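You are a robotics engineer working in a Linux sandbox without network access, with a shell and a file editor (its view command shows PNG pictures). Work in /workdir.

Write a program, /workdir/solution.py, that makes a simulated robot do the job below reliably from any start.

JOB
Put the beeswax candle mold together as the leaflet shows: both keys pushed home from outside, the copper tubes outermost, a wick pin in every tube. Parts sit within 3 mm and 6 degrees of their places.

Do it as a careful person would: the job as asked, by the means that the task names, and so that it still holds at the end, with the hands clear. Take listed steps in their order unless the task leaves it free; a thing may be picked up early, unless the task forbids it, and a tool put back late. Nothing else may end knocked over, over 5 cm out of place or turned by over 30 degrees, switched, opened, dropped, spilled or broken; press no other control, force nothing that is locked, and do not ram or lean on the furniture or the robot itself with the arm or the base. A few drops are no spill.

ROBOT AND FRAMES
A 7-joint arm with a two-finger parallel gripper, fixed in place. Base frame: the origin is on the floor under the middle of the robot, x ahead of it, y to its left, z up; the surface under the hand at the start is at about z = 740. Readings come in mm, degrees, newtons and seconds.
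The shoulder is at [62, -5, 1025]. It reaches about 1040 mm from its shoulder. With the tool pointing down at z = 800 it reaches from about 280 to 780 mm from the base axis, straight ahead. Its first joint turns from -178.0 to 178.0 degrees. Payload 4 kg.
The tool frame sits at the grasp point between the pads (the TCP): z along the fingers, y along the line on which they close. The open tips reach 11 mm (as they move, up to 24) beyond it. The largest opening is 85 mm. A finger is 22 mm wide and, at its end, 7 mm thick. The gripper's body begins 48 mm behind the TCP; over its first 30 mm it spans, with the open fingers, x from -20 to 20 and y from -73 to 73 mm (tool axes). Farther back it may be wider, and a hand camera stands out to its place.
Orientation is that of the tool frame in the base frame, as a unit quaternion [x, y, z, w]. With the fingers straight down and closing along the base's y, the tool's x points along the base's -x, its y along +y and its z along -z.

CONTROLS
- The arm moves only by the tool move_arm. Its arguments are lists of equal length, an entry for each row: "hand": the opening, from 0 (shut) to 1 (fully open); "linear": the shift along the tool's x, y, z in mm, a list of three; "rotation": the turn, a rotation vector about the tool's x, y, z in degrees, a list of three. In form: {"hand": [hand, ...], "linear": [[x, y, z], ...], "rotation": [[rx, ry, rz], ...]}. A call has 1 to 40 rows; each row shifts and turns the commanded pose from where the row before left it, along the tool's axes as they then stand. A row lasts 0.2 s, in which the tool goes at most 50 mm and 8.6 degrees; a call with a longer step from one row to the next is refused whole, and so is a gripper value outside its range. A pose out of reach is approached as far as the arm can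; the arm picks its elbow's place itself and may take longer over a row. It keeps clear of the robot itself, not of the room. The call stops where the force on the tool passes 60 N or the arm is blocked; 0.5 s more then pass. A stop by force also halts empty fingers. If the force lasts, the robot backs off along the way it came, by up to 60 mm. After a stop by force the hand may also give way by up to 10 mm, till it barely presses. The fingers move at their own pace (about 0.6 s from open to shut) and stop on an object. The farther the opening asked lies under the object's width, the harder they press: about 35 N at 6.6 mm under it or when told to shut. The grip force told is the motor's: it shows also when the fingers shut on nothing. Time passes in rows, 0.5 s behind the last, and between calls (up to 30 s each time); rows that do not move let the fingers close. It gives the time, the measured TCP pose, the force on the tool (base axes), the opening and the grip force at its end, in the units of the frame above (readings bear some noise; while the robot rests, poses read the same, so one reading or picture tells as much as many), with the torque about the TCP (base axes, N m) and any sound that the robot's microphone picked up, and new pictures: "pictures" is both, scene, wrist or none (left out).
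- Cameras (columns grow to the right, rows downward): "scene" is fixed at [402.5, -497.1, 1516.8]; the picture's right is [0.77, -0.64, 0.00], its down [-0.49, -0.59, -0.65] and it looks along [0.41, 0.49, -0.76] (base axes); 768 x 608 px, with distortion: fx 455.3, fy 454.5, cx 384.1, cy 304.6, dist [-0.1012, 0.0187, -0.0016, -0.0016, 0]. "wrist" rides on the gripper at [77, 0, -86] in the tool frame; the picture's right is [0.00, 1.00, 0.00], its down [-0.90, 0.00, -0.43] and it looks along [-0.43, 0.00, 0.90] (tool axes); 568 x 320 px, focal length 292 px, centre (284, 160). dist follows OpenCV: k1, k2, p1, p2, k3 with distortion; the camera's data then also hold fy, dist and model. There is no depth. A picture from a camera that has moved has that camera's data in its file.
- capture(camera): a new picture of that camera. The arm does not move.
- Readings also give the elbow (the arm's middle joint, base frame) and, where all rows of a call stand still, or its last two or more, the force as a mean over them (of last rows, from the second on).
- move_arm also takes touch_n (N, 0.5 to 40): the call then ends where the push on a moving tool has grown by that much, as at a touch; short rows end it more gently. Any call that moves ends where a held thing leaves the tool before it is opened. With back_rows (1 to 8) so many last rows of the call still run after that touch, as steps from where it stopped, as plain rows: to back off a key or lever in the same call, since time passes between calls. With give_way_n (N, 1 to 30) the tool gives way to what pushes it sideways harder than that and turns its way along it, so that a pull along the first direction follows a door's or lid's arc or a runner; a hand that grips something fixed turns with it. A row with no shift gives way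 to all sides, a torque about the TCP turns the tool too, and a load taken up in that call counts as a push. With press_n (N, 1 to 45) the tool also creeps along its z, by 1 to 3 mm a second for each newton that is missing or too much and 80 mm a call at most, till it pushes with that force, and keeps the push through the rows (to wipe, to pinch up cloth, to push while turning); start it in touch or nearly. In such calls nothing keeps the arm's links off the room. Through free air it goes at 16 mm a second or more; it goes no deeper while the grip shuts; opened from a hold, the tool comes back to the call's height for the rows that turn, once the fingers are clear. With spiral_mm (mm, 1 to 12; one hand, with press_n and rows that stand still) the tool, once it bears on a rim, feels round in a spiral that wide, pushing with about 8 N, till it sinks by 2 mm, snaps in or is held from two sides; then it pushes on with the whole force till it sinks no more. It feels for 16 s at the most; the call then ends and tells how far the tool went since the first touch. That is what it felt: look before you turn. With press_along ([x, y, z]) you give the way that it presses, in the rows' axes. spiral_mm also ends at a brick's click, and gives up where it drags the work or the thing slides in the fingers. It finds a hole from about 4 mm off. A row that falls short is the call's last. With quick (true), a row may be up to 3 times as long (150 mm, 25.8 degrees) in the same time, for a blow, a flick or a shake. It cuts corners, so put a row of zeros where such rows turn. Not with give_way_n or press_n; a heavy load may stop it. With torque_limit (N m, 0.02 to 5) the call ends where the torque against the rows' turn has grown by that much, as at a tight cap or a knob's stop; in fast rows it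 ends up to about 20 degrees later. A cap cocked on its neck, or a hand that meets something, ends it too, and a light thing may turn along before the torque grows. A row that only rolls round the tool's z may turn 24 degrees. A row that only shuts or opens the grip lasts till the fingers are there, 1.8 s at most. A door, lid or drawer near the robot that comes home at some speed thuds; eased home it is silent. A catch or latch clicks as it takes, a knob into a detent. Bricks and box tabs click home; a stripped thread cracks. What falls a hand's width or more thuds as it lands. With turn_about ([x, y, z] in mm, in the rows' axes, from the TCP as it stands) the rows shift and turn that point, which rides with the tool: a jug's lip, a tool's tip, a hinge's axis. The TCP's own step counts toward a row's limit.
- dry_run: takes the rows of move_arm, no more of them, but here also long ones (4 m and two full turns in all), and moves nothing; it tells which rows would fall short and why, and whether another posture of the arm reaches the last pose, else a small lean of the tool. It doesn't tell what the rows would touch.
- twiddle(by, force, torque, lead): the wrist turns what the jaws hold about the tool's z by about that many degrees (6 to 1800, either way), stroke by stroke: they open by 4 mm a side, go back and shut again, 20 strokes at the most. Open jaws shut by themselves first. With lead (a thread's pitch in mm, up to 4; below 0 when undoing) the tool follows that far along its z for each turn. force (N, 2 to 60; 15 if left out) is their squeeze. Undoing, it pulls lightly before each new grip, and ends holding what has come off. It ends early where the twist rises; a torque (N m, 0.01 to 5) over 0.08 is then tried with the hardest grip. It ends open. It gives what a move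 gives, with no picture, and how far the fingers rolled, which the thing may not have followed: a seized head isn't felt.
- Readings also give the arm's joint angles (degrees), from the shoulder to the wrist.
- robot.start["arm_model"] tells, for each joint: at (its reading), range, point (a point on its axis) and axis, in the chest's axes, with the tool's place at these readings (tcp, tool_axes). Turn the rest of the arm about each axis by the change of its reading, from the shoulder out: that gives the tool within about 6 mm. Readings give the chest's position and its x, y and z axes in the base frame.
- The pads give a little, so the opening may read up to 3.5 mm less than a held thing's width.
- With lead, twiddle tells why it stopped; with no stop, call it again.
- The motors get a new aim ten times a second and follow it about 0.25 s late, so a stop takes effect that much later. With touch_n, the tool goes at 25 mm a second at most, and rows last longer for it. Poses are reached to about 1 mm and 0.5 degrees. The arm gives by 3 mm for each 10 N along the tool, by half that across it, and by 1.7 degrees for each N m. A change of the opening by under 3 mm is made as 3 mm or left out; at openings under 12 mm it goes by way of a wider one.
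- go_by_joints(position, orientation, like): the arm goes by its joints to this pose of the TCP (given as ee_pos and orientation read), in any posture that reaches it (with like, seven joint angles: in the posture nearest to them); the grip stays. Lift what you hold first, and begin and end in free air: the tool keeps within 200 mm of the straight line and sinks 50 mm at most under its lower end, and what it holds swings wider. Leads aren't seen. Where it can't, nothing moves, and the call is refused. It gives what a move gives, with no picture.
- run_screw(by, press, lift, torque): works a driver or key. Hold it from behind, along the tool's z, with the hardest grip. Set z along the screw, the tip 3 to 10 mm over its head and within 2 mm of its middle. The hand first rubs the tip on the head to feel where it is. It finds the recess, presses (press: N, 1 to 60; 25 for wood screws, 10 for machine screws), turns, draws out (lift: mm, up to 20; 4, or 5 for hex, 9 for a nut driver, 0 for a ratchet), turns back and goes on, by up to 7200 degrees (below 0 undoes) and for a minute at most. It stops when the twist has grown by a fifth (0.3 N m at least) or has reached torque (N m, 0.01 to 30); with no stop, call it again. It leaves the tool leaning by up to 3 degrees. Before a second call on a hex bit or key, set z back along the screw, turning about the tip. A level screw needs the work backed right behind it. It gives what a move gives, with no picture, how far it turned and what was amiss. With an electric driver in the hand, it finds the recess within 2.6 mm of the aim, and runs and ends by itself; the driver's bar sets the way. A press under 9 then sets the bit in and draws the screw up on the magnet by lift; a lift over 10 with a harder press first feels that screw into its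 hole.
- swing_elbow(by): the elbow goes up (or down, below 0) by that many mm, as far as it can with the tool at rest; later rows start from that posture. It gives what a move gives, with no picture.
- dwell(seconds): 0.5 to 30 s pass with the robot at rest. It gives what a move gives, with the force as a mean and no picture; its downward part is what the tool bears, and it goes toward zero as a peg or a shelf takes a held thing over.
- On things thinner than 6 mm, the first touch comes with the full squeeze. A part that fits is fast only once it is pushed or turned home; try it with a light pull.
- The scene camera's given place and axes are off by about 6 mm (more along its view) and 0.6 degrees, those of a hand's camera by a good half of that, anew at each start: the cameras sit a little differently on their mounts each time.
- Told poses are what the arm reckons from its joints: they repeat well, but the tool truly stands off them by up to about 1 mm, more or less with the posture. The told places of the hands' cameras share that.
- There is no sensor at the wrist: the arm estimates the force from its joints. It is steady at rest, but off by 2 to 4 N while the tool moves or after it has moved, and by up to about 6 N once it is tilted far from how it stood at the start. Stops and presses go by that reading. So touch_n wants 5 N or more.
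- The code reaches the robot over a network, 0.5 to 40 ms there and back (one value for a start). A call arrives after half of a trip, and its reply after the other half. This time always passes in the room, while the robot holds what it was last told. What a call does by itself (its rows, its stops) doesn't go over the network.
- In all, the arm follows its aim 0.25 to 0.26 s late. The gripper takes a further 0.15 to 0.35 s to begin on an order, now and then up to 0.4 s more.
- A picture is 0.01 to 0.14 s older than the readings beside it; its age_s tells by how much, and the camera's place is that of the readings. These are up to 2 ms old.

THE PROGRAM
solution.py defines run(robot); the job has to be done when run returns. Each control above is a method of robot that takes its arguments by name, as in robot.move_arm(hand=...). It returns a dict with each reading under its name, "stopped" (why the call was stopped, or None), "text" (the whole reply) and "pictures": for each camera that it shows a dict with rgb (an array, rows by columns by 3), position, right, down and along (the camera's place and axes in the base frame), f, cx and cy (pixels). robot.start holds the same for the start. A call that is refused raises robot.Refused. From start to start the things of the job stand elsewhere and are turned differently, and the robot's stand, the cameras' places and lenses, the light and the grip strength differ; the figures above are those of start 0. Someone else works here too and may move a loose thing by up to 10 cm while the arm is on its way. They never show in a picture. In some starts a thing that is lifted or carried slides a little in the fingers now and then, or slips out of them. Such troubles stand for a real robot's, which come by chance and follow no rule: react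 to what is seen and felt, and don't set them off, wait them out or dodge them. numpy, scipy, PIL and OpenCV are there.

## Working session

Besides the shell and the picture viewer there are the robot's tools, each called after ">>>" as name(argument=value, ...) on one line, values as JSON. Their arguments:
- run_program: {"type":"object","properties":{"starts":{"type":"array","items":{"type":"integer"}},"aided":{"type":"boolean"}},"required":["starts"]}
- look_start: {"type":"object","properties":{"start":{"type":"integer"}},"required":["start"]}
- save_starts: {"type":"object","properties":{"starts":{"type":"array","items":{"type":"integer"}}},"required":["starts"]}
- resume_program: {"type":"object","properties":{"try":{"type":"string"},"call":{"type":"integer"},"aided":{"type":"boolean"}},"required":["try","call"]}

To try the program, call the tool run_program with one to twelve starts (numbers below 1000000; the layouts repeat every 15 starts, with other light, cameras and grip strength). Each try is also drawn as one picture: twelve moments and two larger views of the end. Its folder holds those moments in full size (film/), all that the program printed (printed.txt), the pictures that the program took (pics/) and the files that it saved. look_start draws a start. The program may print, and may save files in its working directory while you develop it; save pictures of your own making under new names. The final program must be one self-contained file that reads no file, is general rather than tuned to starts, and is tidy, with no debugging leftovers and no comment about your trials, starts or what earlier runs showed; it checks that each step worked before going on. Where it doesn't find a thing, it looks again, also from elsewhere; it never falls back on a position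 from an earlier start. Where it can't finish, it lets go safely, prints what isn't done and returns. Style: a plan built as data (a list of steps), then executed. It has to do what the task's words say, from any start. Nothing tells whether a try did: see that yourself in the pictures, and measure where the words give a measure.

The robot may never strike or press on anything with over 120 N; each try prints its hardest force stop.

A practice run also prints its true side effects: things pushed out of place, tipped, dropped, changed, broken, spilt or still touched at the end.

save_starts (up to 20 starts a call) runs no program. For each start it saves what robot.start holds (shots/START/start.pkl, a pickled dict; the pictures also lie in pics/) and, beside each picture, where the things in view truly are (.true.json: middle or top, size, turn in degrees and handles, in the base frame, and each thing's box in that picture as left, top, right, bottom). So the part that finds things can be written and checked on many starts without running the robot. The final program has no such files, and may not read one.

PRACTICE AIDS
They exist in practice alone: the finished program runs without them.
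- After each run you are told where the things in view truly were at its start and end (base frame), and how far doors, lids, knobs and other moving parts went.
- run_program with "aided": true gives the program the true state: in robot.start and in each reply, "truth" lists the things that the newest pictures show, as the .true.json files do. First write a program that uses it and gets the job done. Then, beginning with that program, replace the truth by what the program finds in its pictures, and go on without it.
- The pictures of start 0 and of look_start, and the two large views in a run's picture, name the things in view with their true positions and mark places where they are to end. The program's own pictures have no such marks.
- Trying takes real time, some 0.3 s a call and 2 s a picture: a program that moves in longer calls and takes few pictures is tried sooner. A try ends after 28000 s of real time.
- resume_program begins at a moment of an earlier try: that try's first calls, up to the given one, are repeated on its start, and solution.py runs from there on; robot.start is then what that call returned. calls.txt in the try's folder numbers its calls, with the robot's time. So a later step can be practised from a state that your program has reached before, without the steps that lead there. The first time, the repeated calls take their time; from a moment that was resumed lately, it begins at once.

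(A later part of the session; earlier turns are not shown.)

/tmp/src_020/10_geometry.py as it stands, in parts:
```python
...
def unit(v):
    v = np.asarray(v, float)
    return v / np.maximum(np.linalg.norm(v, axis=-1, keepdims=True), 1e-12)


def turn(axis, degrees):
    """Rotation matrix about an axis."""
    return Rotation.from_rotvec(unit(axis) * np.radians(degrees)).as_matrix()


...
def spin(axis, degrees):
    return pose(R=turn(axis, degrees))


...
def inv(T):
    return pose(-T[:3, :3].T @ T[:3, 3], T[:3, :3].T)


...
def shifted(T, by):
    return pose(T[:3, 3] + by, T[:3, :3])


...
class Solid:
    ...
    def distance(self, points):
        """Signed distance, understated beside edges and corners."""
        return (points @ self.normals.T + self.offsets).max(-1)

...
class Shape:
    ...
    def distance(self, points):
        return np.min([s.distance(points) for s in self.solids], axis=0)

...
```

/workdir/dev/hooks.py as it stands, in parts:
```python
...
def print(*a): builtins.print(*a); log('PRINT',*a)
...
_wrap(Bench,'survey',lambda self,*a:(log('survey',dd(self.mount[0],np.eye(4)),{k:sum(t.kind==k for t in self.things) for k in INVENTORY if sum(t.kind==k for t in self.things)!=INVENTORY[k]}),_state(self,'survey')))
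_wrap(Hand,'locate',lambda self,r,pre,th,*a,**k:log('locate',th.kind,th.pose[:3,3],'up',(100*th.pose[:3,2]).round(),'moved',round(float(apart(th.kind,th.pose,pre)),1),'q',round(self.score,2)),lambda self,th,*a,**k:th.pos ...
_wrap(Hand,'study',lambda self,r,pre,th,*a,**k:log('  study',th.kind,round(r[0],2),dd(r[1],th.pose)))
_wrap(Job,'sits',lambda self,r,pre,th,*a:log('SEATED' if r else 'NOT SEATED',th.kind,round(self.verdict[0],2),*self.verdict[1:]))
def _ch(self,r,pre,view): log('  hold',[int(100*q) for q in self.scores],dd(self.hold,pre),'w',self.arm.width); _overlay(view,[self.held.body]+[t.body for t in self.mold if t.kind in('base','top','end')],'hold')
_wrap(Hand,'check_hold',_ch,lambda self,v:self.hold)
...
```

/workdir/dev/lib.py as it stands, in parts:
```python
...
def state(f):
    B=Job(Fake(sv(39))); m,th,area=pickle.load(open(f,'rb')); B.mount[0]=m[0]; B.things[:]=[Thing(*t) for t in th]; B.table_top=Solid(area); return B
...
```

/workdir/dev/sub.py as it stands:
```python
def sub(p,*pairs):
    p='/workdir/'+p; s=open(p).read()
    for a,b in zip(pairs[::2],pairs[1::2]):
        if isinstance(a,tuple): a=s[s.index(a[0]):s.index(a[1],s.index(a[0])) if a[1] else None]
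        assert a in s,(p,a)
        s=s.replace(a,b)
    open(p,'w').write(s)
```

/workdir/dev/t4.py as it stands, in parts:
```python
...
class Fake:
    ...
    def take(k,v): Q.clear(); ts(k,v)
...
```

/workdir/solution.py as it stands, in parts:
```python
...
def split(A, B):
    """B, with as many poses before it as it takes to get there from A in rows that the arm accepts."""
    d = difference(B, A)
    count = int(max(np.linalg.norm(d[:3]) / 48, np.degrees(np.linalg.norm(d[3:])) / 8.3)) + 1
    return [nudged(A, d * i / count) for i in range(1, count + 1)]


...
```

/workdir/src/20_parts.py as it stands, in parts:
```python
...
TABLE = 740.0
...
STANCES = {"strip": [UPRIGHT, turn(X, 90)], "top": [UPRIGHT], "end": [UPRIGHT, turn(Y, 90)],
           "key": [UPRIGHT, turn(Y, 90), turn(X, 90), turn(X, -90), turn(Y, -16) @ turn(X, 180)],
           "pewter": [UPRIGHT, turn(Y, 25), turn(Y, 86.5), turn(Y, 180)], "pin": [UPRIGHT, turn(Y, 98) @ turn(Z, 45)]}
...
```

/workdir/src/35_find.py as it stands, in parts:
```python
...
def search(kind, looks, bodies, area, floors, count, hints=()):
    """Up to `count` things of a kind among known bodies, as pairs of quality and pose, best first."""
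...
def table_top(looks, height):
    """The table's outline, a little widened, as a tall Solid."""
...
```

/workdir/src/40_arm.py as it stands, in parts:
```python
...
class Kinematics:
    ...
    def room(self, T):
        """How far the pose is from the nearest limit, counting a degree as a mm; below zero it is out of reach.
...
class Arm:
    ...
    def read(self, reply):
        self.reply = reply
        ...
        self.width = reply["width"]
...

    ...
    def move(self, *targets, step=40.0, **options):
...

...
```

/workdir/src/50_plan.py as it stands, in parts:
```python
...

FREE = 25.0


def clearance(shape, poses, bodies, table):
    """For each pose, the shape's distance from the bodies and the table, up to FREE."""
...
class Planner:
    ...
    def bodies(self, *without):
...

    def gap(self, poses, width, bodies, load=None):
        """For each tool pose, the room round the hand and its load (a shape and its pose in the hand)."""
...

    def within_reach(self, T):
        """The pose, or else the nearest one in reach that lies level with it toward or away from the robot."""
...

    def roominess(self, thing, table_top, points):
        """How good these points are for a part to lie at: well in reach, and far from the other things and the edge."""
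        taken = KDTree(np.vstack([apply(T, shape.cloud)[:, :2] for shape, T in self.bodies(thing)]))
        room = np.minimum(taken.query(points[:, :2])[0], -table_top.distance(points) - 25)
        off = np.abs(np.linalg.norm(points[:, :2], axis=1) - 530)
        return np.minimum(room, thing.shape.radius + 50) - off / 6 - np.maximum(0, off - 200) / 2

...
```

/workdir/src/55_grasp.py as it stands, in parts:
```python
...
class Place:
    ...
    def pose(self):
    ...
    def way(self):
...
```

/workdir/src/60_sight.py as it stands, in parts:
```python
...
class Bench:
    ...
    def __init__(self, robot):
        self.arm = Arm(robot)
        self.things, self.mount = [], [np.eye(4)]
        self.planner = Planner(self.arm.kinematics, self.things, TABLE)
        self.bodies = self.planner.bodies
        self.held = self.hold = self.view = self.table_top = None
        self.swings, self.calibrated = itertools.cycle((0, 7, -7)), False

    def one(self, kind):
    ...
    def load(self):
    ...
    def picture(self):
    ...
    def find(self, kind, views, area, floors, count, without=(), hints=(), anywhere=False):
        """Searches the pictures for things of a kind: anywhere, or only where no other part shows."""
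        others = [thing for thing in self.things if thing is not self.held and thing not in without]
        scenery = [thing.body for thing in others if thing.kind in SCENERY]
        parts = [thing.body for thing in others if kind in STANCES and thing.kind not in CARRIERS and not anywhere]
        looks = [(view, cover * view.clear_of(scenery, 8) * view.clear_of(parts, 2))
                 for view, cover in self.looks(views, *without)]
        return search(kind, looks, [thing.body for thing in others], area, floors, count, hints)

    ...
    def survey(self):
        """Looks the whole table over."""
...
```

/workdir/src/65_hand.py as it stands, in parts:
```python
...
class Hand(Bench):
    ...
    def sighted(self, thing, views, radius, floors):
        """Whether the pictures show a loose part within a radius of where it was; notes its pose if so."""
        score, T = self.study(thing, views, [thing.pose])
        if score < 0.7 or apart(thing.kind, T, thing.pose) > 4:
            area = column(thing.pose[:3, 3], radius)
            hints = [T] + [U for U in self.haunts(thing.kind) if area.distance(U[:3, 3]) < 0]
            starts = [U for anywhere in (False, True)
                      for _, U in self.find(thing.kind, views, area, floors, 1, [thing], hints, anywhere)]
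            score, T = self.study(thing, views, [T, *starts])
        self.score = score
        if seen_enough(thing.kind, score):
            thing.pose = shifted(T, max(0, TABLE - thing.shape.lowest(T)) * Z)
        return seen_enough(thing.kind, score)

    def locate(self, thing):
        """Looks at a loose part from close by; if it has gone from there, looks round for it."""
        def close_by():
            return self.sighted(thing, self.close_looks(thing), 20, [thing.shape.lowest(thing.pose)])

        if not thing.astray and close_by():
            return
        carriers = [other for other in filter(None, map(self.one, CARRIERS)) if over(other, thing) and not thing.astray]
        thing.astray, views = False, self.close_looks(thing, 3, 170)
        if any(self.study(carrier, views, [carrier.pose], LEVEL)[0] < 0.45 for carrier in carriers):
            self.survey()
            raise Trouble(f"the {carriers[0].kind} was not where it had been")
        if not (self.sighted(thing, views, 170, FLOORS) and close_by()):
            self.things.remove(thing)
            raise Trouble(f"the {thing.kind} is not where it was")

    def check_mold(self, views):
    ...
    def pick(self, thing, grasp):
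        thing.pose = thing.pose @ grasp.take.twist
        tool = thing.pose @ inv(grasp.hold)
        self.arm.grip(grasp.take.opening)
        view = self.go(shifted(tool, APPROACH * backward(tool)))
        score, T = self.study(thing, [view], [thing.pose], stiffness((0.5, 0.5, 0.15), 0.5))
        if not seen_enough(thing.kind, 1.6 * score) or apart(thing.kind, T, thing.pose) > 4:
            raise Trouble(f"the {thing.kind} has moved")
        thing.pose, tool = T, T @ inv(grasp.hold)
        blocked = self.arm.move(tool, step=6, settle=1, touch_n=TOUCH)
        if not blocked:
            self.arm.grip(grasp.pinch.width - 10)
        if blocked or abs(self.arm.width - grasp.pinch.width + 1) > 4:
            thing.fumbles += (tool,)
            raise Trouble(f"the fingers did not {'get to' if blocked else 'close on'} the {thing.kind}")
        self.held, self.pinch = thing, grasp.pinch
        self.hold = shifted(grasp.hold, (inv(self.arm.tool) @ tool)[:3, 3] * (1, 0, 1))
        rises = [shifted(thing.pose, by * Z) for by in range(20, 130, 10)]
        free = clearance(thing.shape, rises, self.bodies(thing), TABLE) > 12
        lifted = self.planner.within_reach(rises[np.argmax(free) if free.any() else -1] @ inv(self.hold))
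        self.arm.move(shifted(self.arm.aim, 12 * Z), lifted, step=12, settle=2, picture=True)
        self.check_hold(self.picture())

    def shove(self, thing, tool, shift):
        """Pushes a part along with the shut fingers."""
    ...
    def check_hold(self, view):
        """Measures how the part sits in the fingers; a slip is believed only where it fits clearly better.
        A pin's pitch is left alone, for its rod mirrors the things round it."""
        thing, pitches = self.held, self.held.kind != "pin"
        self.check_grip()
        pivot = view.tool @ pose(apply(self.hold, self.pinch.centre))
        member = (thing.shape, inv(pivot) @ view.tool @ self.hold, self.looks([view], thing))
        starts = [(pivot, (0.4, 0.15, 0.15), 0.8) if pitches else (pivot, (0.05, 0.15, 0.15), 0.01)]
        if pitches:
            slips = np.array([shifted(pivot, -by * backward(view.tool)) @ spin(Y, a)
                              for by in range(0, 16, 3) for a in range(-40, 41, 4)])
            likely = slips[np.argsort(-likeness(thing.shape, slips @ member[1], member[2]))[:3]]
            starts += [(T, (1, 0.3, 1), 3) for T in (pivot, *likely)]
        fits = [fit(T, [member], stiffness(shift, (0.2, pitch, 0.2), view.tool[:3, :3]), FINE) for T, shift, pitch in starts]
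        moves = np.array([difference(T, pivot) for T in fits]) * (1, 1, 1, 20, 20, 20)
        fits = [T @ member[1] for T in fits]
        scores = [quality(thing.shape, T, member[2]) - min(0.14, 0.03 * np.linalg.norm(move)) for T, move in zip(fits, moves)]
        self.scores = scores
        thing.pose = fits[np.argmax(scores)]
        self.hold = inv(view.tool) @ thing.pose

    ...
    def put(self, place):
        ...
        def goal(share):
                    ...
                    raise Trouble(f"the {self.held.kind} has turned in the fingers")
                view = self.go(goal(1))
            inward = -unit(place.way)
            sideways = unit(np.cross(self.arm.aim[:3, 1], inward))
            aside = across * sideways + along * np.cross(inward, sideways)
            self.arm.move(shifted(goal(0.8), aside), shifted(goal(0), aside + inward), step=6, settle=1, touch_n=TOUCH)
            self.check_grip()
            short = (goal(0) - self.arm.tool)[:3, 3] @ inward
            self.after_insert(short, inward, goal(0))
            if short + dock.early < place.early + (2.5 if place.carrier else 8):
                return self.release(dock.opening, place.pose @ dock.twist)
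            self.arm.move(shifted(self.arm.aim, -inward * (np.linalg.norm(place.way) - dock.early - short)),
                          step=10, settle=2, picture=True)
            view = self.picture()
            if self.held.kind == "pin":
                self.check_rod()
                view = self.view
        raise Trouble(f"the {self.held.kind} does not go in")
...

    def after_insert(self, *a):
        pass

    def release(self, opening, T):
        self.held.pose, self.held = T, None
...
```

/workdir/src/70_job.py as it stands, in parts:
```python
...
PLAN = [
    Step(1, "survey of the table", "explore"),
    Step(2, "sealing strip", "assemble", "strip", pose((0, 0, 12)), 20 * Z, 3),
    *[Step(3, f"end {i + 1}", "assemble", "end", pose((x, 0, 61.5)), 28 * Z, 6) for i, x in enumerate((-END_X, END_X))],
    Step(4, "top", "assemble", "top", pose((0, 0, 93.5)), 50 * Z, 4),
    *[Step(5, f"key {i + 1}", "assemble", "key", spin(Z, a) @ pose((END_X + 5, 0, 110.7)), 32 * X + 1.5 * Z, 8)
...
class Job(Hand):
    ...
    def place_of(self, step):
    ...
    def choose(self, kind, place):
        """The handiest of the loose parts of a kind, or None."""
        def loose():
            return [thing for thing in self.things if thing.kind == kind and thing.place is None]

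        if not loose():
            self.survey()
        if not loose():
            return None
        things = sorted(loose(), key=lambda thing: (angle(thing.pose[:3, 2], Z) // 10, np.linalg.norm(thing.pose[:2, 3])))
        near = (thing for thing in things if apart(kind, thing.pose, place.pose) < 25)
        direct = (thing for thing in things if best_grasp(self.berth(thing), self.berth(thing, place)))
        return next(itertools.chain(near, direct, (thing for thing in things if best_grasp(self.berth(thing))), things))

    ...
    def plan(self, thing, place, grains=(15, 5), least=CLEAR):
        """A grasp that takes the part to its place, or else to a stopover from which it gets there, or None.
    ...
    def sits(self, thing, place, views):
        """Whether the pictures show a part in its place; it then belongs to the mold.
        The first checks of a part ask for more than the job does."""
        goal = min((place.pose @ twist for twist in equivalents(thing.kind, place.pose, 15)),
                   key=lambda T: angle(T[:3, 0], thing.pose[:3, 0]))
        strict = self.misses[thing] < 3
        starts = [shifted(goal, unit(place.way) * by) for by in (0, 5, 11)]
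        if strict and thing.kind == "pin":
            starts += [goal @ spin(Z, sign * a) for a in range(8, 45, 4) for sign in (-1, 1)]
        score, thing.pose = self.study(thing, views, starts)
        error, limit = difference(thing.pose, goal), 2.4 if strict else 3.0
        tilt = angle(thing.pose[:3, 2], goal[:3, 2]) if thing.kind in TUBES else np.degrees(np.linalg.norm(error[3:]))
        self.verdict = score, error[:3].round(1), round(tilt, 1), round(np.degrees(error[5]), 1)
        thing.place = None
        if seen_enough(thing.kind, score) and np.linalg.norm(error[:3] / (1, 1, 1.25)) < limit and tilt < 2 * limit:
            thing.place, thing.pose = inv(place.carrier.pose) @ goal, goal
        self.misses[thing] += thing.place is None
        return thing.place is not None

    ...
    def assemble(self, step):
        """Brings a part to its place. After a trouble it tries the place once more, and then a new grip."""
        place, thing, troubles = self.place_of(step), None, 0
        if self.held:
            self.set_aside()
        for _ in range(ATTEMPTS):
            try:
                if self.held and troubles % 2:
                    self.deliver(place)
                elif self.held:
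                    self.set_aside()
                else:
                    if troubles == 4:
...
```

```bash
cd /workdir; cat > /tmp/ed.py <<'EOF'
exec(open('dev/sub.py').read())
sub('src/50_plan.py','''FREE = 25.0
''','''FREE = 25.0
BRINK, INLAND = 65.0, 100.0  # distances from the table's outline
''',
'''    def roominess(self''','''    def way_inland(self, start, width, bodies, load, table_top):
        """Level waypoints from `start` on that take a load from the table's edge to well over the table, if they can."""
        def inside(T):
            return -table_top.distance((T @ load[1])[:3, 3])

        ways, queue = {(0, 0): [start]}, [(0, 0)] * int(inside(start) < BRINK)
        needed = np.clip(self.gap([start], width, bodies, load)[0] - 0.5, 2, 5)
        for x, y in queue:
            for cell in [(x + dx, y + dy) for dx, dy in itertools.product((0, 12, -12), repeat=2)]:
                T = shifted(start, (*cell, 0))
                if cell not in ways and np.hypot(*cell) < 200 and inside(T) > inside(start) - 3:
                    if self.kinematics.room(T) > 0 and self.gap([T], width, bodies, load)[0] > needed:
                        ways[cell] = ways[x, y] + [T]
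                        queue.append(cell)
        return max(ways.values(), key=lambda way: min(inside(way[-1]), INLAND) - len(way))

    def roominess(self''')
sub('src/65_hand.py',
('''        rises = [shifted(thing.pose, by * Z)''','''        self.check_hold(self.picture())

    def shove'''),
'''        way = self.planner.way_inland(shifted(self.arm.aim, 12 * Z), self.arm.width, self.bodies(thing), self.load, self.table_top)
        rises = np.array([shifted(way[-1], by * Z) for by in range(8, 110, 10)])
        free = clearance(thing.shape, rises @ self.hold, self.bodies(thing), TABLE) > 12
        self.arm.move(*way, self.planner.within_reach(rises[np.argmax(free) if free.any() else -1]), step=12, settle=2, picture=True)
''',
'''            self.things.remove(thing)
''','''            self.things.remove(thing)
            self.missed.append(thing)
''')
sub('src/60_sight.py','''        self.things, self.mount = [], [np.eye(4)]
''','''        self.things, self.mount = [], [np.eye(4)]
        self.missed = []  # things that a close look did not find; searches pass their places over
''',
'''        return search(kind, looks, [thing.body for thing in others], area''','''        others += [thing for thing in self.missed if thing.kind == kind]
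        return search(kind, looks, [thing.body for thing in others], area''')
sub('src/70_job.py','''        if not loose():
            self.survey()
''','''        if not loose() and len(self.missed) < 3:
            self.survey()
''',
'''        place, thing, troubles = self.place_of(step), None, 0
''','''        place, thing, troubles = self.place_of(step), None, 0
        self.missed.clear()
''')
EOF
python /tmp/ed.py; cat > dev/t26.py <<'EOF'
exec(open('/workdir/dev/lib.py').read())
L=pickle.load(open('/workdir/dev/layouts.pkl','rb'))
for l,f in sorted(L.items()):
    B=state(f)
    for t in B.things:
        if t.kind in STANCES and -B.table_top.distance(t.pose[:3,3])<BRINK:
            step=[s for s in PLAN if s.kind==t.kind][0]
            g=B.plan(t,B.place_of(step))
            if not g: print(l,t.kind,'no grasp'); continue
            tool=t.pose@g.take.twist@inv(g.hold); t0=time.time()
            w=B.planner.way_inland(shifted(tool,12*Z),g.pinch.width,B.bodies(t),(t.shape,g.hold),B.table_top)
            c=[(T@g.hold)[:3,3] for T in w]
            print(l,t.kind,c[0][:2].round(),'->',c[-1][:2].round(),len(w),'inside',round(-B.table_top.distance(c[0])-15),round(-B.table_top.distance(c[-1])-15),round(time.time()-t0,1),'s')
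EOF
python dev/t26.py
```

```text
2 pewter no grasp
3 key [383. 464.] -> [455. 380.] 12 inside 23 95 0.4 s
4 key [352. 517.] -> [388. 529.] 4 inside 42 78 0.1 s
5 pewter [ 358. -219.] -> [ 370. -219.] 2 inside 43 55 0.0 s
5 copper [ 337. -247.] -> [ 409. -271.] 7 inside 18 84 0.3 s
5 key [344. 384.] -> [380. 276.] 10 inside 44 80 0.2 s
6 key [398. 341.] -> [446. 389.] 6 inside 38 86 0.4 s
7 pewter [330. -30.] -> [330. -30.] 1 inside 20 20 0.1 s
7 copper [ 356. -246.] -> [ 404. -258.] 5 inside 42 87 0.3 s
10 key [390. 310.] -> [438. 286.] 5 inside 34 82 0.4 s
11 pewter [345. -35.] -> [393. -35.] 5 inside 35 83 0.2 s
13 pewter [ 525. -402.] -> [ 537. -330.] 7 inside 13 86 0.4 s
13 pewter [ 433. -185.] -> [ 505. -305.] 16 inside 23 95 0.2 s
```

```bash
cd /workdir; cat > dev/t27.py <<'EOF'
exec(open('/workdir/dev/lib.py').read())
L=pickle.load(open('/workdir/dev/layouts.pkl','rb'))
B=state(L[7]); t=[t for t in B.things if t.kind=='pewter' and t.pose[0,3]<340][0]
g=B.plan(t,B.place_of([s for s in PLAN if s.kind==t.kind][0])); tool=shifted(t.pose@g.take.twist@inv(g.hold),12*Z)
print(tool[:3,3],tool[:3,2], B.one('rack').pose[:3,3])
for dx in (0,12,24,36,48):
    print(dx,[(round(B.arm.kinematics.room(T)),round(float(B.planner.gap([T],28,B.bodies(t),(t.shape,g.hold))[0]))) for T in [shifted(tool,(dx,dy,0)) for dy in range(-48,160,12)]])
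EOF
python dev/t27.py
```

```text
[311.88 -90.62 784.25] [ 0.32  0.61 -0.72] [490.17 -97.82 740.3 ]
0 [(3, 6), (4, 6), (6, 6), (8, 6), (8, 5), (6, 7), (4, 8), (2, 10), (0, 12), (-2, 12), (-3, 12), (-5, 12), (-7, 12), (-9, 12), (-10, 12), (-12, 12), (-13, 12), (-15, 12)]
12 [(2, 0), (3, 0), (5, -1), (7, -1), (8, 2), (7, 4), (5, 4), (3, 4), (1, 4), (0, 3), (-2, 3), (-4, 3), (-5, 5), (-7, 11), (-9, 11), (-10, 12), (-12, 12), (-13, 12)]
24 [(1, -12), (2, -12), (4, -12), (5, -10), (7, -8), (8, -8), (6, -8), (4, -8), (3, -8), (1, -9), (-1, -9), (-2, -5), (-4, 1), (-5, 7), (-7, 7), (-8, 12), (-10, 12), (-11, 12)]
36 [(0, -18), (1, -18), (3, -18), (4, -17), (6, -17), (8, -16), (8, -16), (6, -16), (4, -16), (2, -17), (1, -14), (-1, -8), (-2, 0), (-4, 5), (-5, 5), (-7, 12), (-8, 12), (-9, 12)]
48 [(-2, -18), (0, -18), (1, -18), (3, -18), (4, -18), (6, -18), (8, -18), (7, -18), (5, -18), (4, -18), (2, -14), (1, -8), (-1, 0), (-2, 5), (-4, 5), (-5, 12), (-6, 12), (-7, 12)]
```

```bash
cd /workdir; cat > /tmp/ed.py <<'EOF'
exec(open('dev/sub.py').read())
sub('src/50_plan.py',('    def way_inland','    def roominess'),
'''    def way_inland(self, start, width, bodies, load, table_top):
        """Level waypoints from `start` on that take a load from the table's edge to well over the table, if they can.
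        They go by steps outward from the robot and swings round it."""
        def inside(T):
            return -table_top.distance((T @ load[1])[:3, 3])

        ways, queue = {(0, 0): [start]}, [(0, 0)] if inside(start) < BRINK else []
        needed = np.clip(self.gap([start], width, bodies, load)[0] - 0.5, 2, 4)
        for cell in queue:
            for out, swing in itertools.product(*[(i, i + 1, i - 1) for i in cell]):
                T = spin(Z, 1.5 * swing) @ shifted(start, 10 * out * unit(start[:3, 3] * (1, 1, 0)))
                if (out, swing) not in ways and np.hypot(out, swing) < 22 and inside(T) > inside(start) - 6:
                    if self.kinematics.room(T) > 0 and self.gap([T], width, bodies, load)[0] > needed:
                        ways[out, swing] = ways[cell] + [T]
                        queue.append((out, swing))
        return max(ways.values(), key=lambda way: min(inside(way[-1]), INLAND) - len(way))

''')
EOF
python /tmp/ed.py; python dev/t26.py
```

```text
2 pewter no grasp
3 key [383. 464.] -> [450. 443.] 5 inside 23 90 0.5 s
4 key [352. 517.] -> [396. 548.] 6 inside 42 86 0.2 s
5 pewter [ 358. -219.] -> [ 366. -224.] 2 inside 43 51 0.0 s
5 copper [ 337. -247.] -> [ 429. -271.] 10 inside 18 95 0.4 s
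5 key [344. 384.] -> [383. 282.] 9 inside 44 83 0.3 s
6 key [398. 341.] -> [444. 379.] 7 inside 38 84 0.7 s
7 pewter [330. -30.] -> [330. -30.] 1 inside 20 20 0.1 s
7 copper [ 356. -246.] -> [ 411. -253.] 6 inside 42 93 0.4 s
10 key [390. 310.] -> [446. 283.] 5 inside 34 90 0.7 s
11 pewter [345. -35.] -> [395. -32.] 6 inside 35 85 0.3 s
13 pewter [ 525. -402.] -> [ 548. -333.] 5 inside 13 85 0.4 s
13 pewter [ 433. -185.] -> [ 433. -185.] 1 inside 23 23 0.0 s
```

```bash
cd /workdir; cat > dev/t27.py <<'EOF'
exec(open('/workdir/dev/lib.py').read())
L=pickle.load(open('/workdir/dev/layouts.pkl','rb'))
for l,x,sg in ((7,340,1),(13,440,-1)):
  B=state(L[l]); t=[t for t in B.things if t.kind=='pewter' and t.pose[0,3]<x][0]
  g=B.plan(t,B.place_of([s for s in PLAN if s.kind==t.kind][0])); tool=shifted(t.pose@g.take.twist@inv(g.hold),12*Z)
  print(tool[:3,3],tool[:3,2], B.one('rack').pose[:3,3])
  for o in (0,1,2,3,4):
    print(o,' '.join(f"{B.arm.kinematics.room(T):.0f}/{B.planner.gap([T],28,B.bodies(t),(t.shape,g.hold))[0]:.0f}/{-B.table_top.distance((T@g.hold)[:3,3])-15:.0f}" for T in [spin(Z,1.5*s*sg)@shifted(tool,10*o*unit(tool[:3,3]*(1,1,0))) for s in range(0,20,1)]))
EOF
python dev/t27.py
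```

```text
[311.88 -90.62 784.25] [ 0.32  0.61 -0.72] [490.17 -97.82 740.3 ]
0 8/5/20 7/6/21 7/8/21 7/9/21 7/8/21 6/5/21 6/3/21 6/4/20 6/4/19 6/3/18 5/4/17 5/5/15 5/8/13 5/7/11 5/10/9 4/8/6 4/5/4 4/4/1 4/7/-2 4/12/-6
1 8/3/30 9/4/30 9/2/31 8/0/31 8/-2/31 8/-4/31 8/-5/31 7/-6/30 7/-6/29 7/-5/28 7/-0/27 7/4/25 6/5/23 6/4/21 6/2/19 6/0/16 6/-5/14 6/-3/11 5/3/7 5/10/4
2 7/-5/39 7/-5/40 7/-8/41 8/-10/41 8/-10/41 8/-10/41 8/-10/41 8/-11/40 9/-11/39 8/-8/38 8/-5/37 8/-0/35 8/-4/33 8/-4/31 7/-6/29 7/-7/26 7/-7/23 7/-6/20 7/2/17 7/8/14
3 5/-14/49 6/-12/50 6/-13/50 6/-15/51 6/-17/51 6/-17/51 7/-17/50 7/-17/50 7/-16/49 7/-10/48 7/-7/47 8/-6/45 8/-12/43 8/-13/41 8/-12/39 8/-10/36 8/-7/33 8/-4/30 8/2/27 8/5/24
4 4/-17/59 4/-17/59 4/-18/60 5/-18/61 5/-18/61 5/-18/61 5/-18/60 5/-18/60 6/-16/59 6/-11/58 6/-12/57 6/-14/55 6/-9/53 6/-10/51 7/-12/49 7/-12/46 7/-10/43 7/-6/40 7/1/37 7/5/33
[ 417.53 -236.24  787.04] [ 0.5   0.17 -0.85] [ 585.03 -145.23  740.14]
0 14/5/23 15/7/19 15/9/13 15/11/8 15/11/2 16/11/-4 16/11/-11 16/11/-18 17/11/-24 17/11/-32 17/11/-39 17/11/-47 18/11/-55 18/11/-63 18/11/-72 18/11/-80 18/11/-89 18/11/-98 19/11/-108 19/11/-118
1 16/-1/32 16/4/27 17/5/22 17/7/16 17/10/10 17/11/4 18/11/-3 18/11/-10 18/11/-17 18/11/-24 18/11/-32 18/11/-40 18/11/-48 18/11/-57 18/11/-65 18/11/-74 19/11/-83 19/11/-93 19/11/-104 19/11/-117
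2 17/-8/41 17/-4/36 17/1/30 18/4/24 18/6/18 18/9/12 18/11/5 18/11/-2 18/11/-9 18/11/-17 18/11/-25 18/11/-33 18/11/-41 18/11/-50 19/11/-59 19/11/-68 19/11/-78 19/11/-91 19/11/-103 19/11/-116
3 17/-16/50 17/-12/44 18/-8/39 18/-3/33 18/3/26 18/5/20 18/7/13 18/11/5 18/11/-2 18/11/-10 18/11/-18 18/11/-26 19/11/-35 19/11/-44 19/11/-53 19/11/-64 19/11/-77 19/11/-89 18/11/-102 18/11/-115
4 18/-18/58 18/-18/53 18/-15/47 18/-11/41 18/-5/34 18/1/28 18/4/20 18/7/13 18/11/5 18/11/-2 19/11/-11 19/11/-19 18/11/-28 18/11/-37 18/11/-49 17/11/-62 17/11/-75 17/11/-88 16/11/-101 16/11/-114
```

```bash
cd /workdir; cat > /tmp/ed.py <<'EOF'
exec(open('dev/sub.py').read())
sub('src/50_plan.py',('    def way_inland','    def roominess'),
'''    def way_inland(self, start, width, bodies, load, table_top):
        """Level waypoints from `start` on that take a load from the table's edge to well over the table, if any do."""
        def inside(T):
            return -table_top.distance((T @ load[1])[:3, 3])

        ways, tried = {(0, 0, 0): [start]}, set()
        needed = np.clip(self.gap([start], width, bodies, load)[0] - 0.5, 2, 4)
        fringe = {(0, 0, 0): 0} if inside(start) < BRINK else {}
        while fringe and len(tried) < 3000:
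            here = max(fringe, key=fringe.get)
            del fringe[here]
            if inside(ways[here][-1]) > INLAND:
                return ways[here]
            for cell in set(itertools.product(*[(i - 1, i, i + 1) for i in here])) - tried:
                tried.add(cell)
                T = pose(start[:3, 3] + (10 * cell[0], 10 * cell[1], 0), turn(Z, 3 * cell[2]) @ start[:3, :3])
                if inside(T) > inside(start) - 3 and self.kinematics.room(T) > 0 and self.gap([T], width, bodies, load)[0] > needed:
                    ways[cell], fringe[cell] = ways[here] + [T], inside(T) - len(ways[here]) - abs(cell[2])
        return [start]

''')
EOF
python /tmp/ed.py; python dev/t26.py
```

```text
2 pewter no grasp
3 key [383. 464.] -> [453. 434.] 9 inside 23 93 0.2 s
4 key [352. 517.] -> [402. 577.] 11 inside 42 92 0.3 s
5 pewter [ 358. -219.] -> [ 358. -219.] 1 inside 43 43 0.3 s
5 copper [ 337. -247.] -> [ 408. -264.] 9 inside 18 86 0.2 s
5 key [344. 384.] -> [385. 265.] 15 inside 44 85 0.5 s
6 key [398. 341.] -> [448. 391.] 7 inside 38 88 0.2 s
7 pewter [330. -30.] -> [404. 142.] 23 inside 20 94 0.6 s
7 copper [ 356. -246.] -> [ 400. -246.] 6 inside 42 86 0.2 s
10 key [390. 310.] -> [441. 291.] 8 inside 34 85 0.2 s
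11 pewter [345. -35.] -> [396. -32.] 6 inside 35 86 0.1 s
13 pewter [ 525. -402.] -> [ 570. -330.] 8 inside 13 92 0.2 s
13 pewter [ 433. -185.] -> [ 499. -307.] 17 inside 23 89 0.4 s
```

```bash
cd /workdir; cat > /tmp/ed.py <<'EOF'
exec(open('dev/sub.py').read())
sub('src/65_hand.py','''        self.score = score
''','','''        self.scores = scores
''','','''            self.after_insert(short, inward, goal(0))
''','','''    def after_insert(self, *a):
        pass

''','')
sub('src/70_job.py','''        self.verdict = score, error[:3].round(1), round(tilt, 1), round(np.degrees(error[5]), 1)
''','')
s=open('dev/hooks.py').read()
s=s.replace(",'q',round(self.score,2)","").replace(",round(self.verdict[0],2),*self.verdict[1:]","").replace("[int(100*q) for q in self.scores],","")
s='\n'.join(l for l in s.split('\n') if "after_insert" not in l)
open('dev/hooks.py','w').write(s)
EOF
python /tmp/ed.py; cat dev/build.sh; sh dev/build.sh; wc solution.py; cat src/00_head.py src/10_geometry.py; python -m pyflakes solution.py 2>&1 | head; awk 'length>130' solution.py | wc -l;  awk 'length>120' solution.py | wc -l
```

```text
#!/bin/sh
# build.sh [extra dev files] -> solution.py
cd /workdir; cat src/*.py "$@" > solution.py
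 1970 12561 99642 solution.py
"""Puts the candle mold together: strip, ends, top, keys, tubes, wick pins.

The hand camera finds the parts by fitting their known shapes to its pictures. Each step of PLAN looks at
its part, picks a grasp that suits both the part and its place, measures the part in the fingers, sets it
in under a force guard and checks the outcome in a new picture. Lengths are in mm, angles in degrees.
"""
import itertools
from collections import Counter
from dataclasses import dataclass, replace
from functools import cached_property, lru_cache

import cv2
import numpy as np
from scipy.ndimage import maximum_filter
from scipy.spatial import ConvexHull, KDTree
from scipy.spatial.transform import Rotation


class Trouble(Exception):
    """Something did not go as meant; the step is tried afresh."""


# ---------------------------------------------------------------- poses

X, Y, Z = np.eye(3)
FAR = 1e4


def unit(v):
    v = np.asarray(v, float)
    return v / np.maximum(np.linalg.norm(v, axis=-1, keepdims=True), 1e-12)


def turn(axis, degrees):
    """Rotation matrix about an axis."""
    return Rotation.from_rotvec(unit(axis) * np.radians(degrees)).as_matrix()


def rotvec(R):
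    return Rotation.from_matrix(R).as_rotvec(degrees=True)


def pose(p=(0, 0, 0), R=np.eye(3)):
    T = np.eye(4)
    T[:3, :3], T[:3, 3] = R, p
    return T


def spin(axis, degrees):
    return pose(R=turn(axis, degrees))


def flat(x, y, z, yaw):
    """Pose of a thing that stands level."""
    return pose((x, y, z), turn(Z, yaw))


def inv(T):
    return pose(-T[:3, :3].T @ T[:3, 3], T[:3, :3].T)


def apply(T, points):
    return np.asarray(points) @ T[:3, :3].T + T[:3, 3]


def shifted(T, by):
    return pose(T[:3, 3] + by, T[:3, :3])


def nudged(T, d):
    """T shifted by d[:3] (mm) and turned about its own origin by d[3:] (radians), in the outer axes."""
    return pose(T[:3, 3] + d[:3], Rotation.from_rotvec(d[3:]).as_matrix() @ T[:3, :3])


def difference(A, B):
    """The nudge that takes B to A."""
    return np.r_[A[:3, 3] - B[:3, 3], np.radians(rotvec(A[:3, :3] @ B[:3, :3].T))]


def heading(v):
    return np.degrees(np.arctan2(v[1], v[0]))


def angle(a, b):
    return np.degrees(np.arccos(np.clip(np.vecdot(unit(a), unit(b)), -1, 1)))


def wrap(degrees):
    return (degrees + 180) % 360 - 180


def align(a, b):
    """The smallest rotation that takes direction a to direction b."""
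    axis = np.cross(a, b)
    if np.linalg.norm(axis) < 1e-9:
        axis = np.cross(a, X if abs(unit(a)[0]) < 0.9 else Y)
    return turn(axis, angle(a, b))


# ---------------------------------------------------------------- shapes

def box(x, y, z):
    """Corners of a box; each argument is a range, or a full size about zero."""
    spans = [(-s / 2, s / 2) if np.isscalar(s) else s for s in (x, y, z)]
    return np.array(list(itertools.product(*spans)), float)


def ring(radius, z, x=0.0, y=0.0, sides=20):
    a = np.arange(sides) * 2 * np.pi / sides
    return np.column_stack([x + radius * np.cos(a), y + radius * np.sin(a), np.full(sides, float(z))])


def lathe(*profile):
    """Corners of a convex turned body from (radius, z) pairs."""
    return np.vstack([ring(r, z) for r, z in profile])


def rectangle(dx, dy, z, x=0.0, y=0.0):
    return np.array([(x + a * dx / 2, y + b * dy / 2, z) for a, b in ((-1, -1), (1, -1), (1, 1), (-1, 1))], float)


class Solid:
    """A convex body: its corners, its faces as planes, and its edges."""

    def __init__(self, corners):
        hull = ConvexHull(corners)
        self.corners = hull.points[hull.vertices]
        planes = hull.equations[np.unique(hull.equations.round(4) + 0.0, axis=0, return_index=True)[1]]
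        self.normals, self.offsets = planes[:, :3], planes[:, 3]
        self.centre = (self.corners.min(0) + self.corners.max(0)) / 2
        self.radius = np.linalg.norm(self.corners - self.centre, axis=1).max()
        self.facets = [(hull.points[s], e[:3]) for s, e in zip(hull.simplices, hull.equations)]
        self.edges = []
        for i, (simplex, neighbours) in enumerate(zip(hull.simplices, hull.neighbors)):
            for k, j in enumerate(neighbours):
                n1, n2 = hull.equations[i, :3], hull.equations[j, :3]
                if j > i and n1 @ n2 < 0.9999:
                    self.edges.append((*hull.points[np.delete(simplex, k)], n1, n2))

    def distance(self, points):
        """Signed distance, understated beside edges and corners."""
        return (points @ self.normals.T + self.offsets).max(-1)

    def hides(self, points, eye):
        """Which of the points lie behind this body as seen from the eye."""
        at_point = points @ self.normals.T + self.offsets + 0.25
        at_eye = self.normals @ eye + self.offsets + 0.25
        with np.errstate(divide="ignore", invalid="ignore"):
            cut = at_point / (at_point - at_eye)
        enter = np.where(at_point > 0, np.where(at_eye > 0, 2.0, cut), 0.0).max(1)
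        leave = np.where((at_eye > 0) & (at_point <= 0), cut, 1.0).min(1)
        return enter < leave


class Shape:
    """Convex pieces, each with a material, and the rims of their holes (corners, normal of the face)."""

    def __init__(self, pieces, rims=(), step=4.0):
        self.solids = [Solid(corners) for _, corners in pieces]
        self.materials = [material for material, _ in pieces]
        self.corners = np.vstack([s.corners for s in self.solids])
        self.radius = np.linalg.norm(self.corners, axis=1).max()
        self.rims = [(np.asarray(corners, float), np.asarray(normal, float)) for corners, normal in rims]
        self.step = step

    def distance(self, points):
        return np.min([s.distance(points) for s in self.solids], axis=0)

    def lowest(self, T):
        return apply(T, self.corners)[:, 2].min()

    @cached_property
    def outline(self):
        """Points along all edges: place, tangent, the normals on both sides, and whether it is a crease."""
        rows = []
        edges = [(e, s) for s in self.solids for e in s.edges]
        edges += [((a, b, n, n), None) for c, n in self.rims for a, b in zip(c, np.roll(c, -1, 0))]
        for (a, b, n1, n2), solid in edges:
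            count = max(1, int(np.linalg.norm(b - a) / self.step))
            points = a + np.outer((np.arange(count) + 0.5) / count, b - a)
            others = [s for s in self.solids if s is not solid]
            covered = np.zeros(count, int)
            if solid is not None and others:
                probes = points + 0.3 * unit([n1 + n2, n1 - n2, n2 - n1])[:, None]
                covered = (np.min([s.distance(probes) for s in others], axis=0) < 0).sum(0)
            crease = solid is None or n1 @ n2 < 0.8
            rows += [np.r_[p, unit(b - a), n1, n2, crease] for p in points[covered == 0]]
            for p in points[(covered == 2) & crease]:
                buried = min(s.distance(p + 0.3 * unit(n1 - n2)) for s in others) < 0
                side, floor = (n2, -n1) if buried else (n1, -n2)
                rows.append(np.r_[p, unit(b - a), side, floor, True])
        rows = np.array(rows)
        return rows[:, :3], rows[:, 3:6], rows[:, 6:9], rows[:, 9:12], rows[:, 12] > 0

    @cached_property
    def skin(self):
        """Points spread evenly over the surface, just under it: place, normal and material."""
        facets = [(c, n, m) for s, m in zip(self.solids, self.materials) for c, n in s.facets]
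        corners, normals, materials = (np.array(column) for column in zip(*facets))
        area = np.linalg.norm(np.cross(corners[:, 1] - corners[:, 0], corners[:, 2] - corners[:, 0]), axis=1)
        random = np.random.default_rng(0)
        i = random.choice(len(area), 600, p=area / area.sum())
        points = np.einsum("ij,ijk->ik", random.dirichlet(np.ones(3), len(i)), corners[i])
        keep = self.distance(points + 0.3 * normals[i]) > 0
        for rim, _ in self.rims:
            keep &= ((points < rim.min(0) - 0.5) | (points > rim.max(0) + 0.5)).any(1)
        return (points - 0.8 * normals[i])[keep], normals[i][keep], materials[i][keep]

    @cached_property
    def cloud(self):
        """Points all over the surface, about one and a half steps apart, with the corners."""
        points = []
        for corners, _ in (facet for solid in self.solids for facet in solid.facets):
            count = int(np.linalg.norm(corners - np.roll(corners, 1, 0), axis=1).max() / self.step) + 1
            i, j = np.triu_indices(count + 1)
            points.append(np.column_stack([i, j - i, count - j]) @ corners / count)
        points = np.vstack(points)
        thinned = np.unique(np.floor(points / (1.5 * self.step)), axis=0, return_index=True)[1]
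        return np.vstack([self.corners, points[thinned]]).astype(np.float32)
python3.13: No module named pyflakes
7
33
```

```bash
cd /workdir; grep -n '.\{124,\}' src/*.py | cut -c1-200; python - <<'EOF'
import ast,re
s=open('solution.py').read(); t=ast.parse(s)
names=set()
for n in ast.walk(t):
    if isinstance(n,(ast.FunctionDef,ast.ClassDef)): names.add(n.name)
    if isinstance(n,ast.Name) and isinstance(n.ctx,ast.Store): names.add(n.id)
    if isinstance(n,ast.Attribute) and isinstance(n.ctx,ast.Store): names.add(n.attr)
    if isinstance(n,ast.alias): names.add(n.name.split('.')[0])
    if isinstance(n,ast.arg): names.add(n.arg)
print([n for n in names if len(re.findall(r'\b'+n+r'\b',s))<2])
print(re.findall(r'self\.force',s))
EOF
```

```text
src/30_view.py:110:        depth = np.minimum(cv2.erode(self.render(hand), np.ones((11, 11))), cv2.erode(self.render(bodies), np.ones((3, 3))) + 4)
src/35_find.py:95:        edges += edge_votes(np.clip((contrast - 0.7) / 2, 0, 1) * np.exp(-(offset / 1.2) ** 2), np.ones(len(ways)), ways, 1)
src/35_find.py:142:        scores = np.array([correlate(body @ R.T, materials[own]) - 0.4 * correlate(halo[::2] @ R.T, materials[own[::2]]) - outside
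src/40_arm.py:139:        return abs(first - heading(self.tool[:3, 3])) > 80 or bend < 0 or abs(roll - self.kinematics.posture(self.tool)[3]) > 90
src/50_plan.py:53:        hub = pose(np.r_[500 * unit(middle[:2]), 1060], pointing(-Z, (self.kinematics.yaw(A) + self.kinematics.yaw(B)) / 2))
src/50_plan.py:90:                if inside(T) > inside(start) - 3 and self.kinematics.room(T) > 0 and self.gap([T], width, bodies, load)[0] > needed:
src/55_grasp.py:44:        for y, pitch, (rank, depth) in itertools.product((pinch.axis, -pinch.axis), range(0, 360, grain), enumerate(pinch.depths)):
src/55_grasp.py:48:            if min(min(clearance(shape, tool, [(part, np.eye(4))], -FAR), clearance(part, np.eye(4), [(shape, tool)], -FAR))
src/55_grasp.py:139:        for (cost, twist), short in itertools.product(self.ranked(tool), sorted({0, self.place.early / 2, self.place.early})):
src/55_grasp.py:204:    merit = planner.roominess(thing, table_top, T[:3, 3] + ways * distances[:, None]) - distances / 3 - 15 * (slants % 90 > 0)
src/55_grasp.py:207:        if clearance(thing.shape, path, planner.bodies(thing), -FAR).min() > -2 and table_top.distance(path[-1][:3, 3]) < inside:
src/55_grasp.py:209:            if tool is not None and best_grasp(Berth(planner, thing, resting(shifted(T, distance * way)), least=CLEAR + 1)):
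src/60_sight.py:162:            thing.pose = flat(*T[:2, 3], TABLE + 12, heading(T[:3, 0])) @ (np.eye(4) if thing.place is None else thing.place)
src/60_sight.py:172:        return max(quality(*thing.body, self.looks(views, thing)) for thing in self.mold if thing in frame or thing.kind == "pewter")
src/65_hand.py:95:        way = self.planner.way_inland(shifted(self.arm.aim, 12 * Z), self.arm.width, self.bodies(thing), self.load, self.table_top)
src/65_hand.py:98:        self.arm.move(*way, self.planner.within_reach(rises[np.argmax(free) if free.any() else -1]), step=12, settle=2, picture=True)
src/65_hand.py:126:        fits = [fit(T, [member], stiffness(shift, (0.2, pitch, 0.2), view.tool[:3, :3]), FINE) for T, shift, pitch in starts]
src/65_hand.py:129:        scores = [quality(thing.shape, T, member[2]) - min(0.14, 0.03 * np.linalg.norm(move)) for T, move in zip(fits, moves)]
src/65_hand.py:136:        view = self.go(self.planner.within_reach(shifted(self.arm.aim, spot + 40 * Z - apply(self.arm.aim @ self.hold, ROD_TIP))))
src/70_job.py:76:            for stance, yaw in itertools.product(PARK_STANCES.get(thing.kind, [UPRIGHT]), (180, 135, 225, 90, 270, 45, 315, 0)):
src/70_job.py:79:                if clearance(thing.shape, T, bodies, -FAR)[0] > 10 and self.table_top.distance(apply(T, thing.shape.corners)).max() < -15:
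src/70_job.py:97:                first, there = best_grasp(source, self.berth(thing, stopover, grain)), self.berth(thing, resting(stopover.pose))
src/70_job.py:113:        above = shifted(self.arm.aim, (spot - T[:3, 3]) * (1, 1, 0) + max(0, TABLE + TALLEST - self.held.shape.lowest(T)) * Z)
src/70_job.py:128:            tips, z = apply(place.pose, (np.mean(KEY_SPAN), 0, 3.5 + 0.3 * lean)), leaning(heading(place.pose[:3, 3]), lean)
src/70_job.py:129:            astride = max((pose(tips - tip_reach(span) * z, pointing(z, heading(place.way) + yaw)) for yaw in (90, -90)), key=room)
src/70_job.py:134:        score, T = self.study(key, [view], [place.pose @ pose(out * X) for out in range(0, 24, 4)], stiffness((3, 3, 0.3), 2))
['PUSH', 'numpy', 'LOOSE', 'at_height']
['self.force']
```

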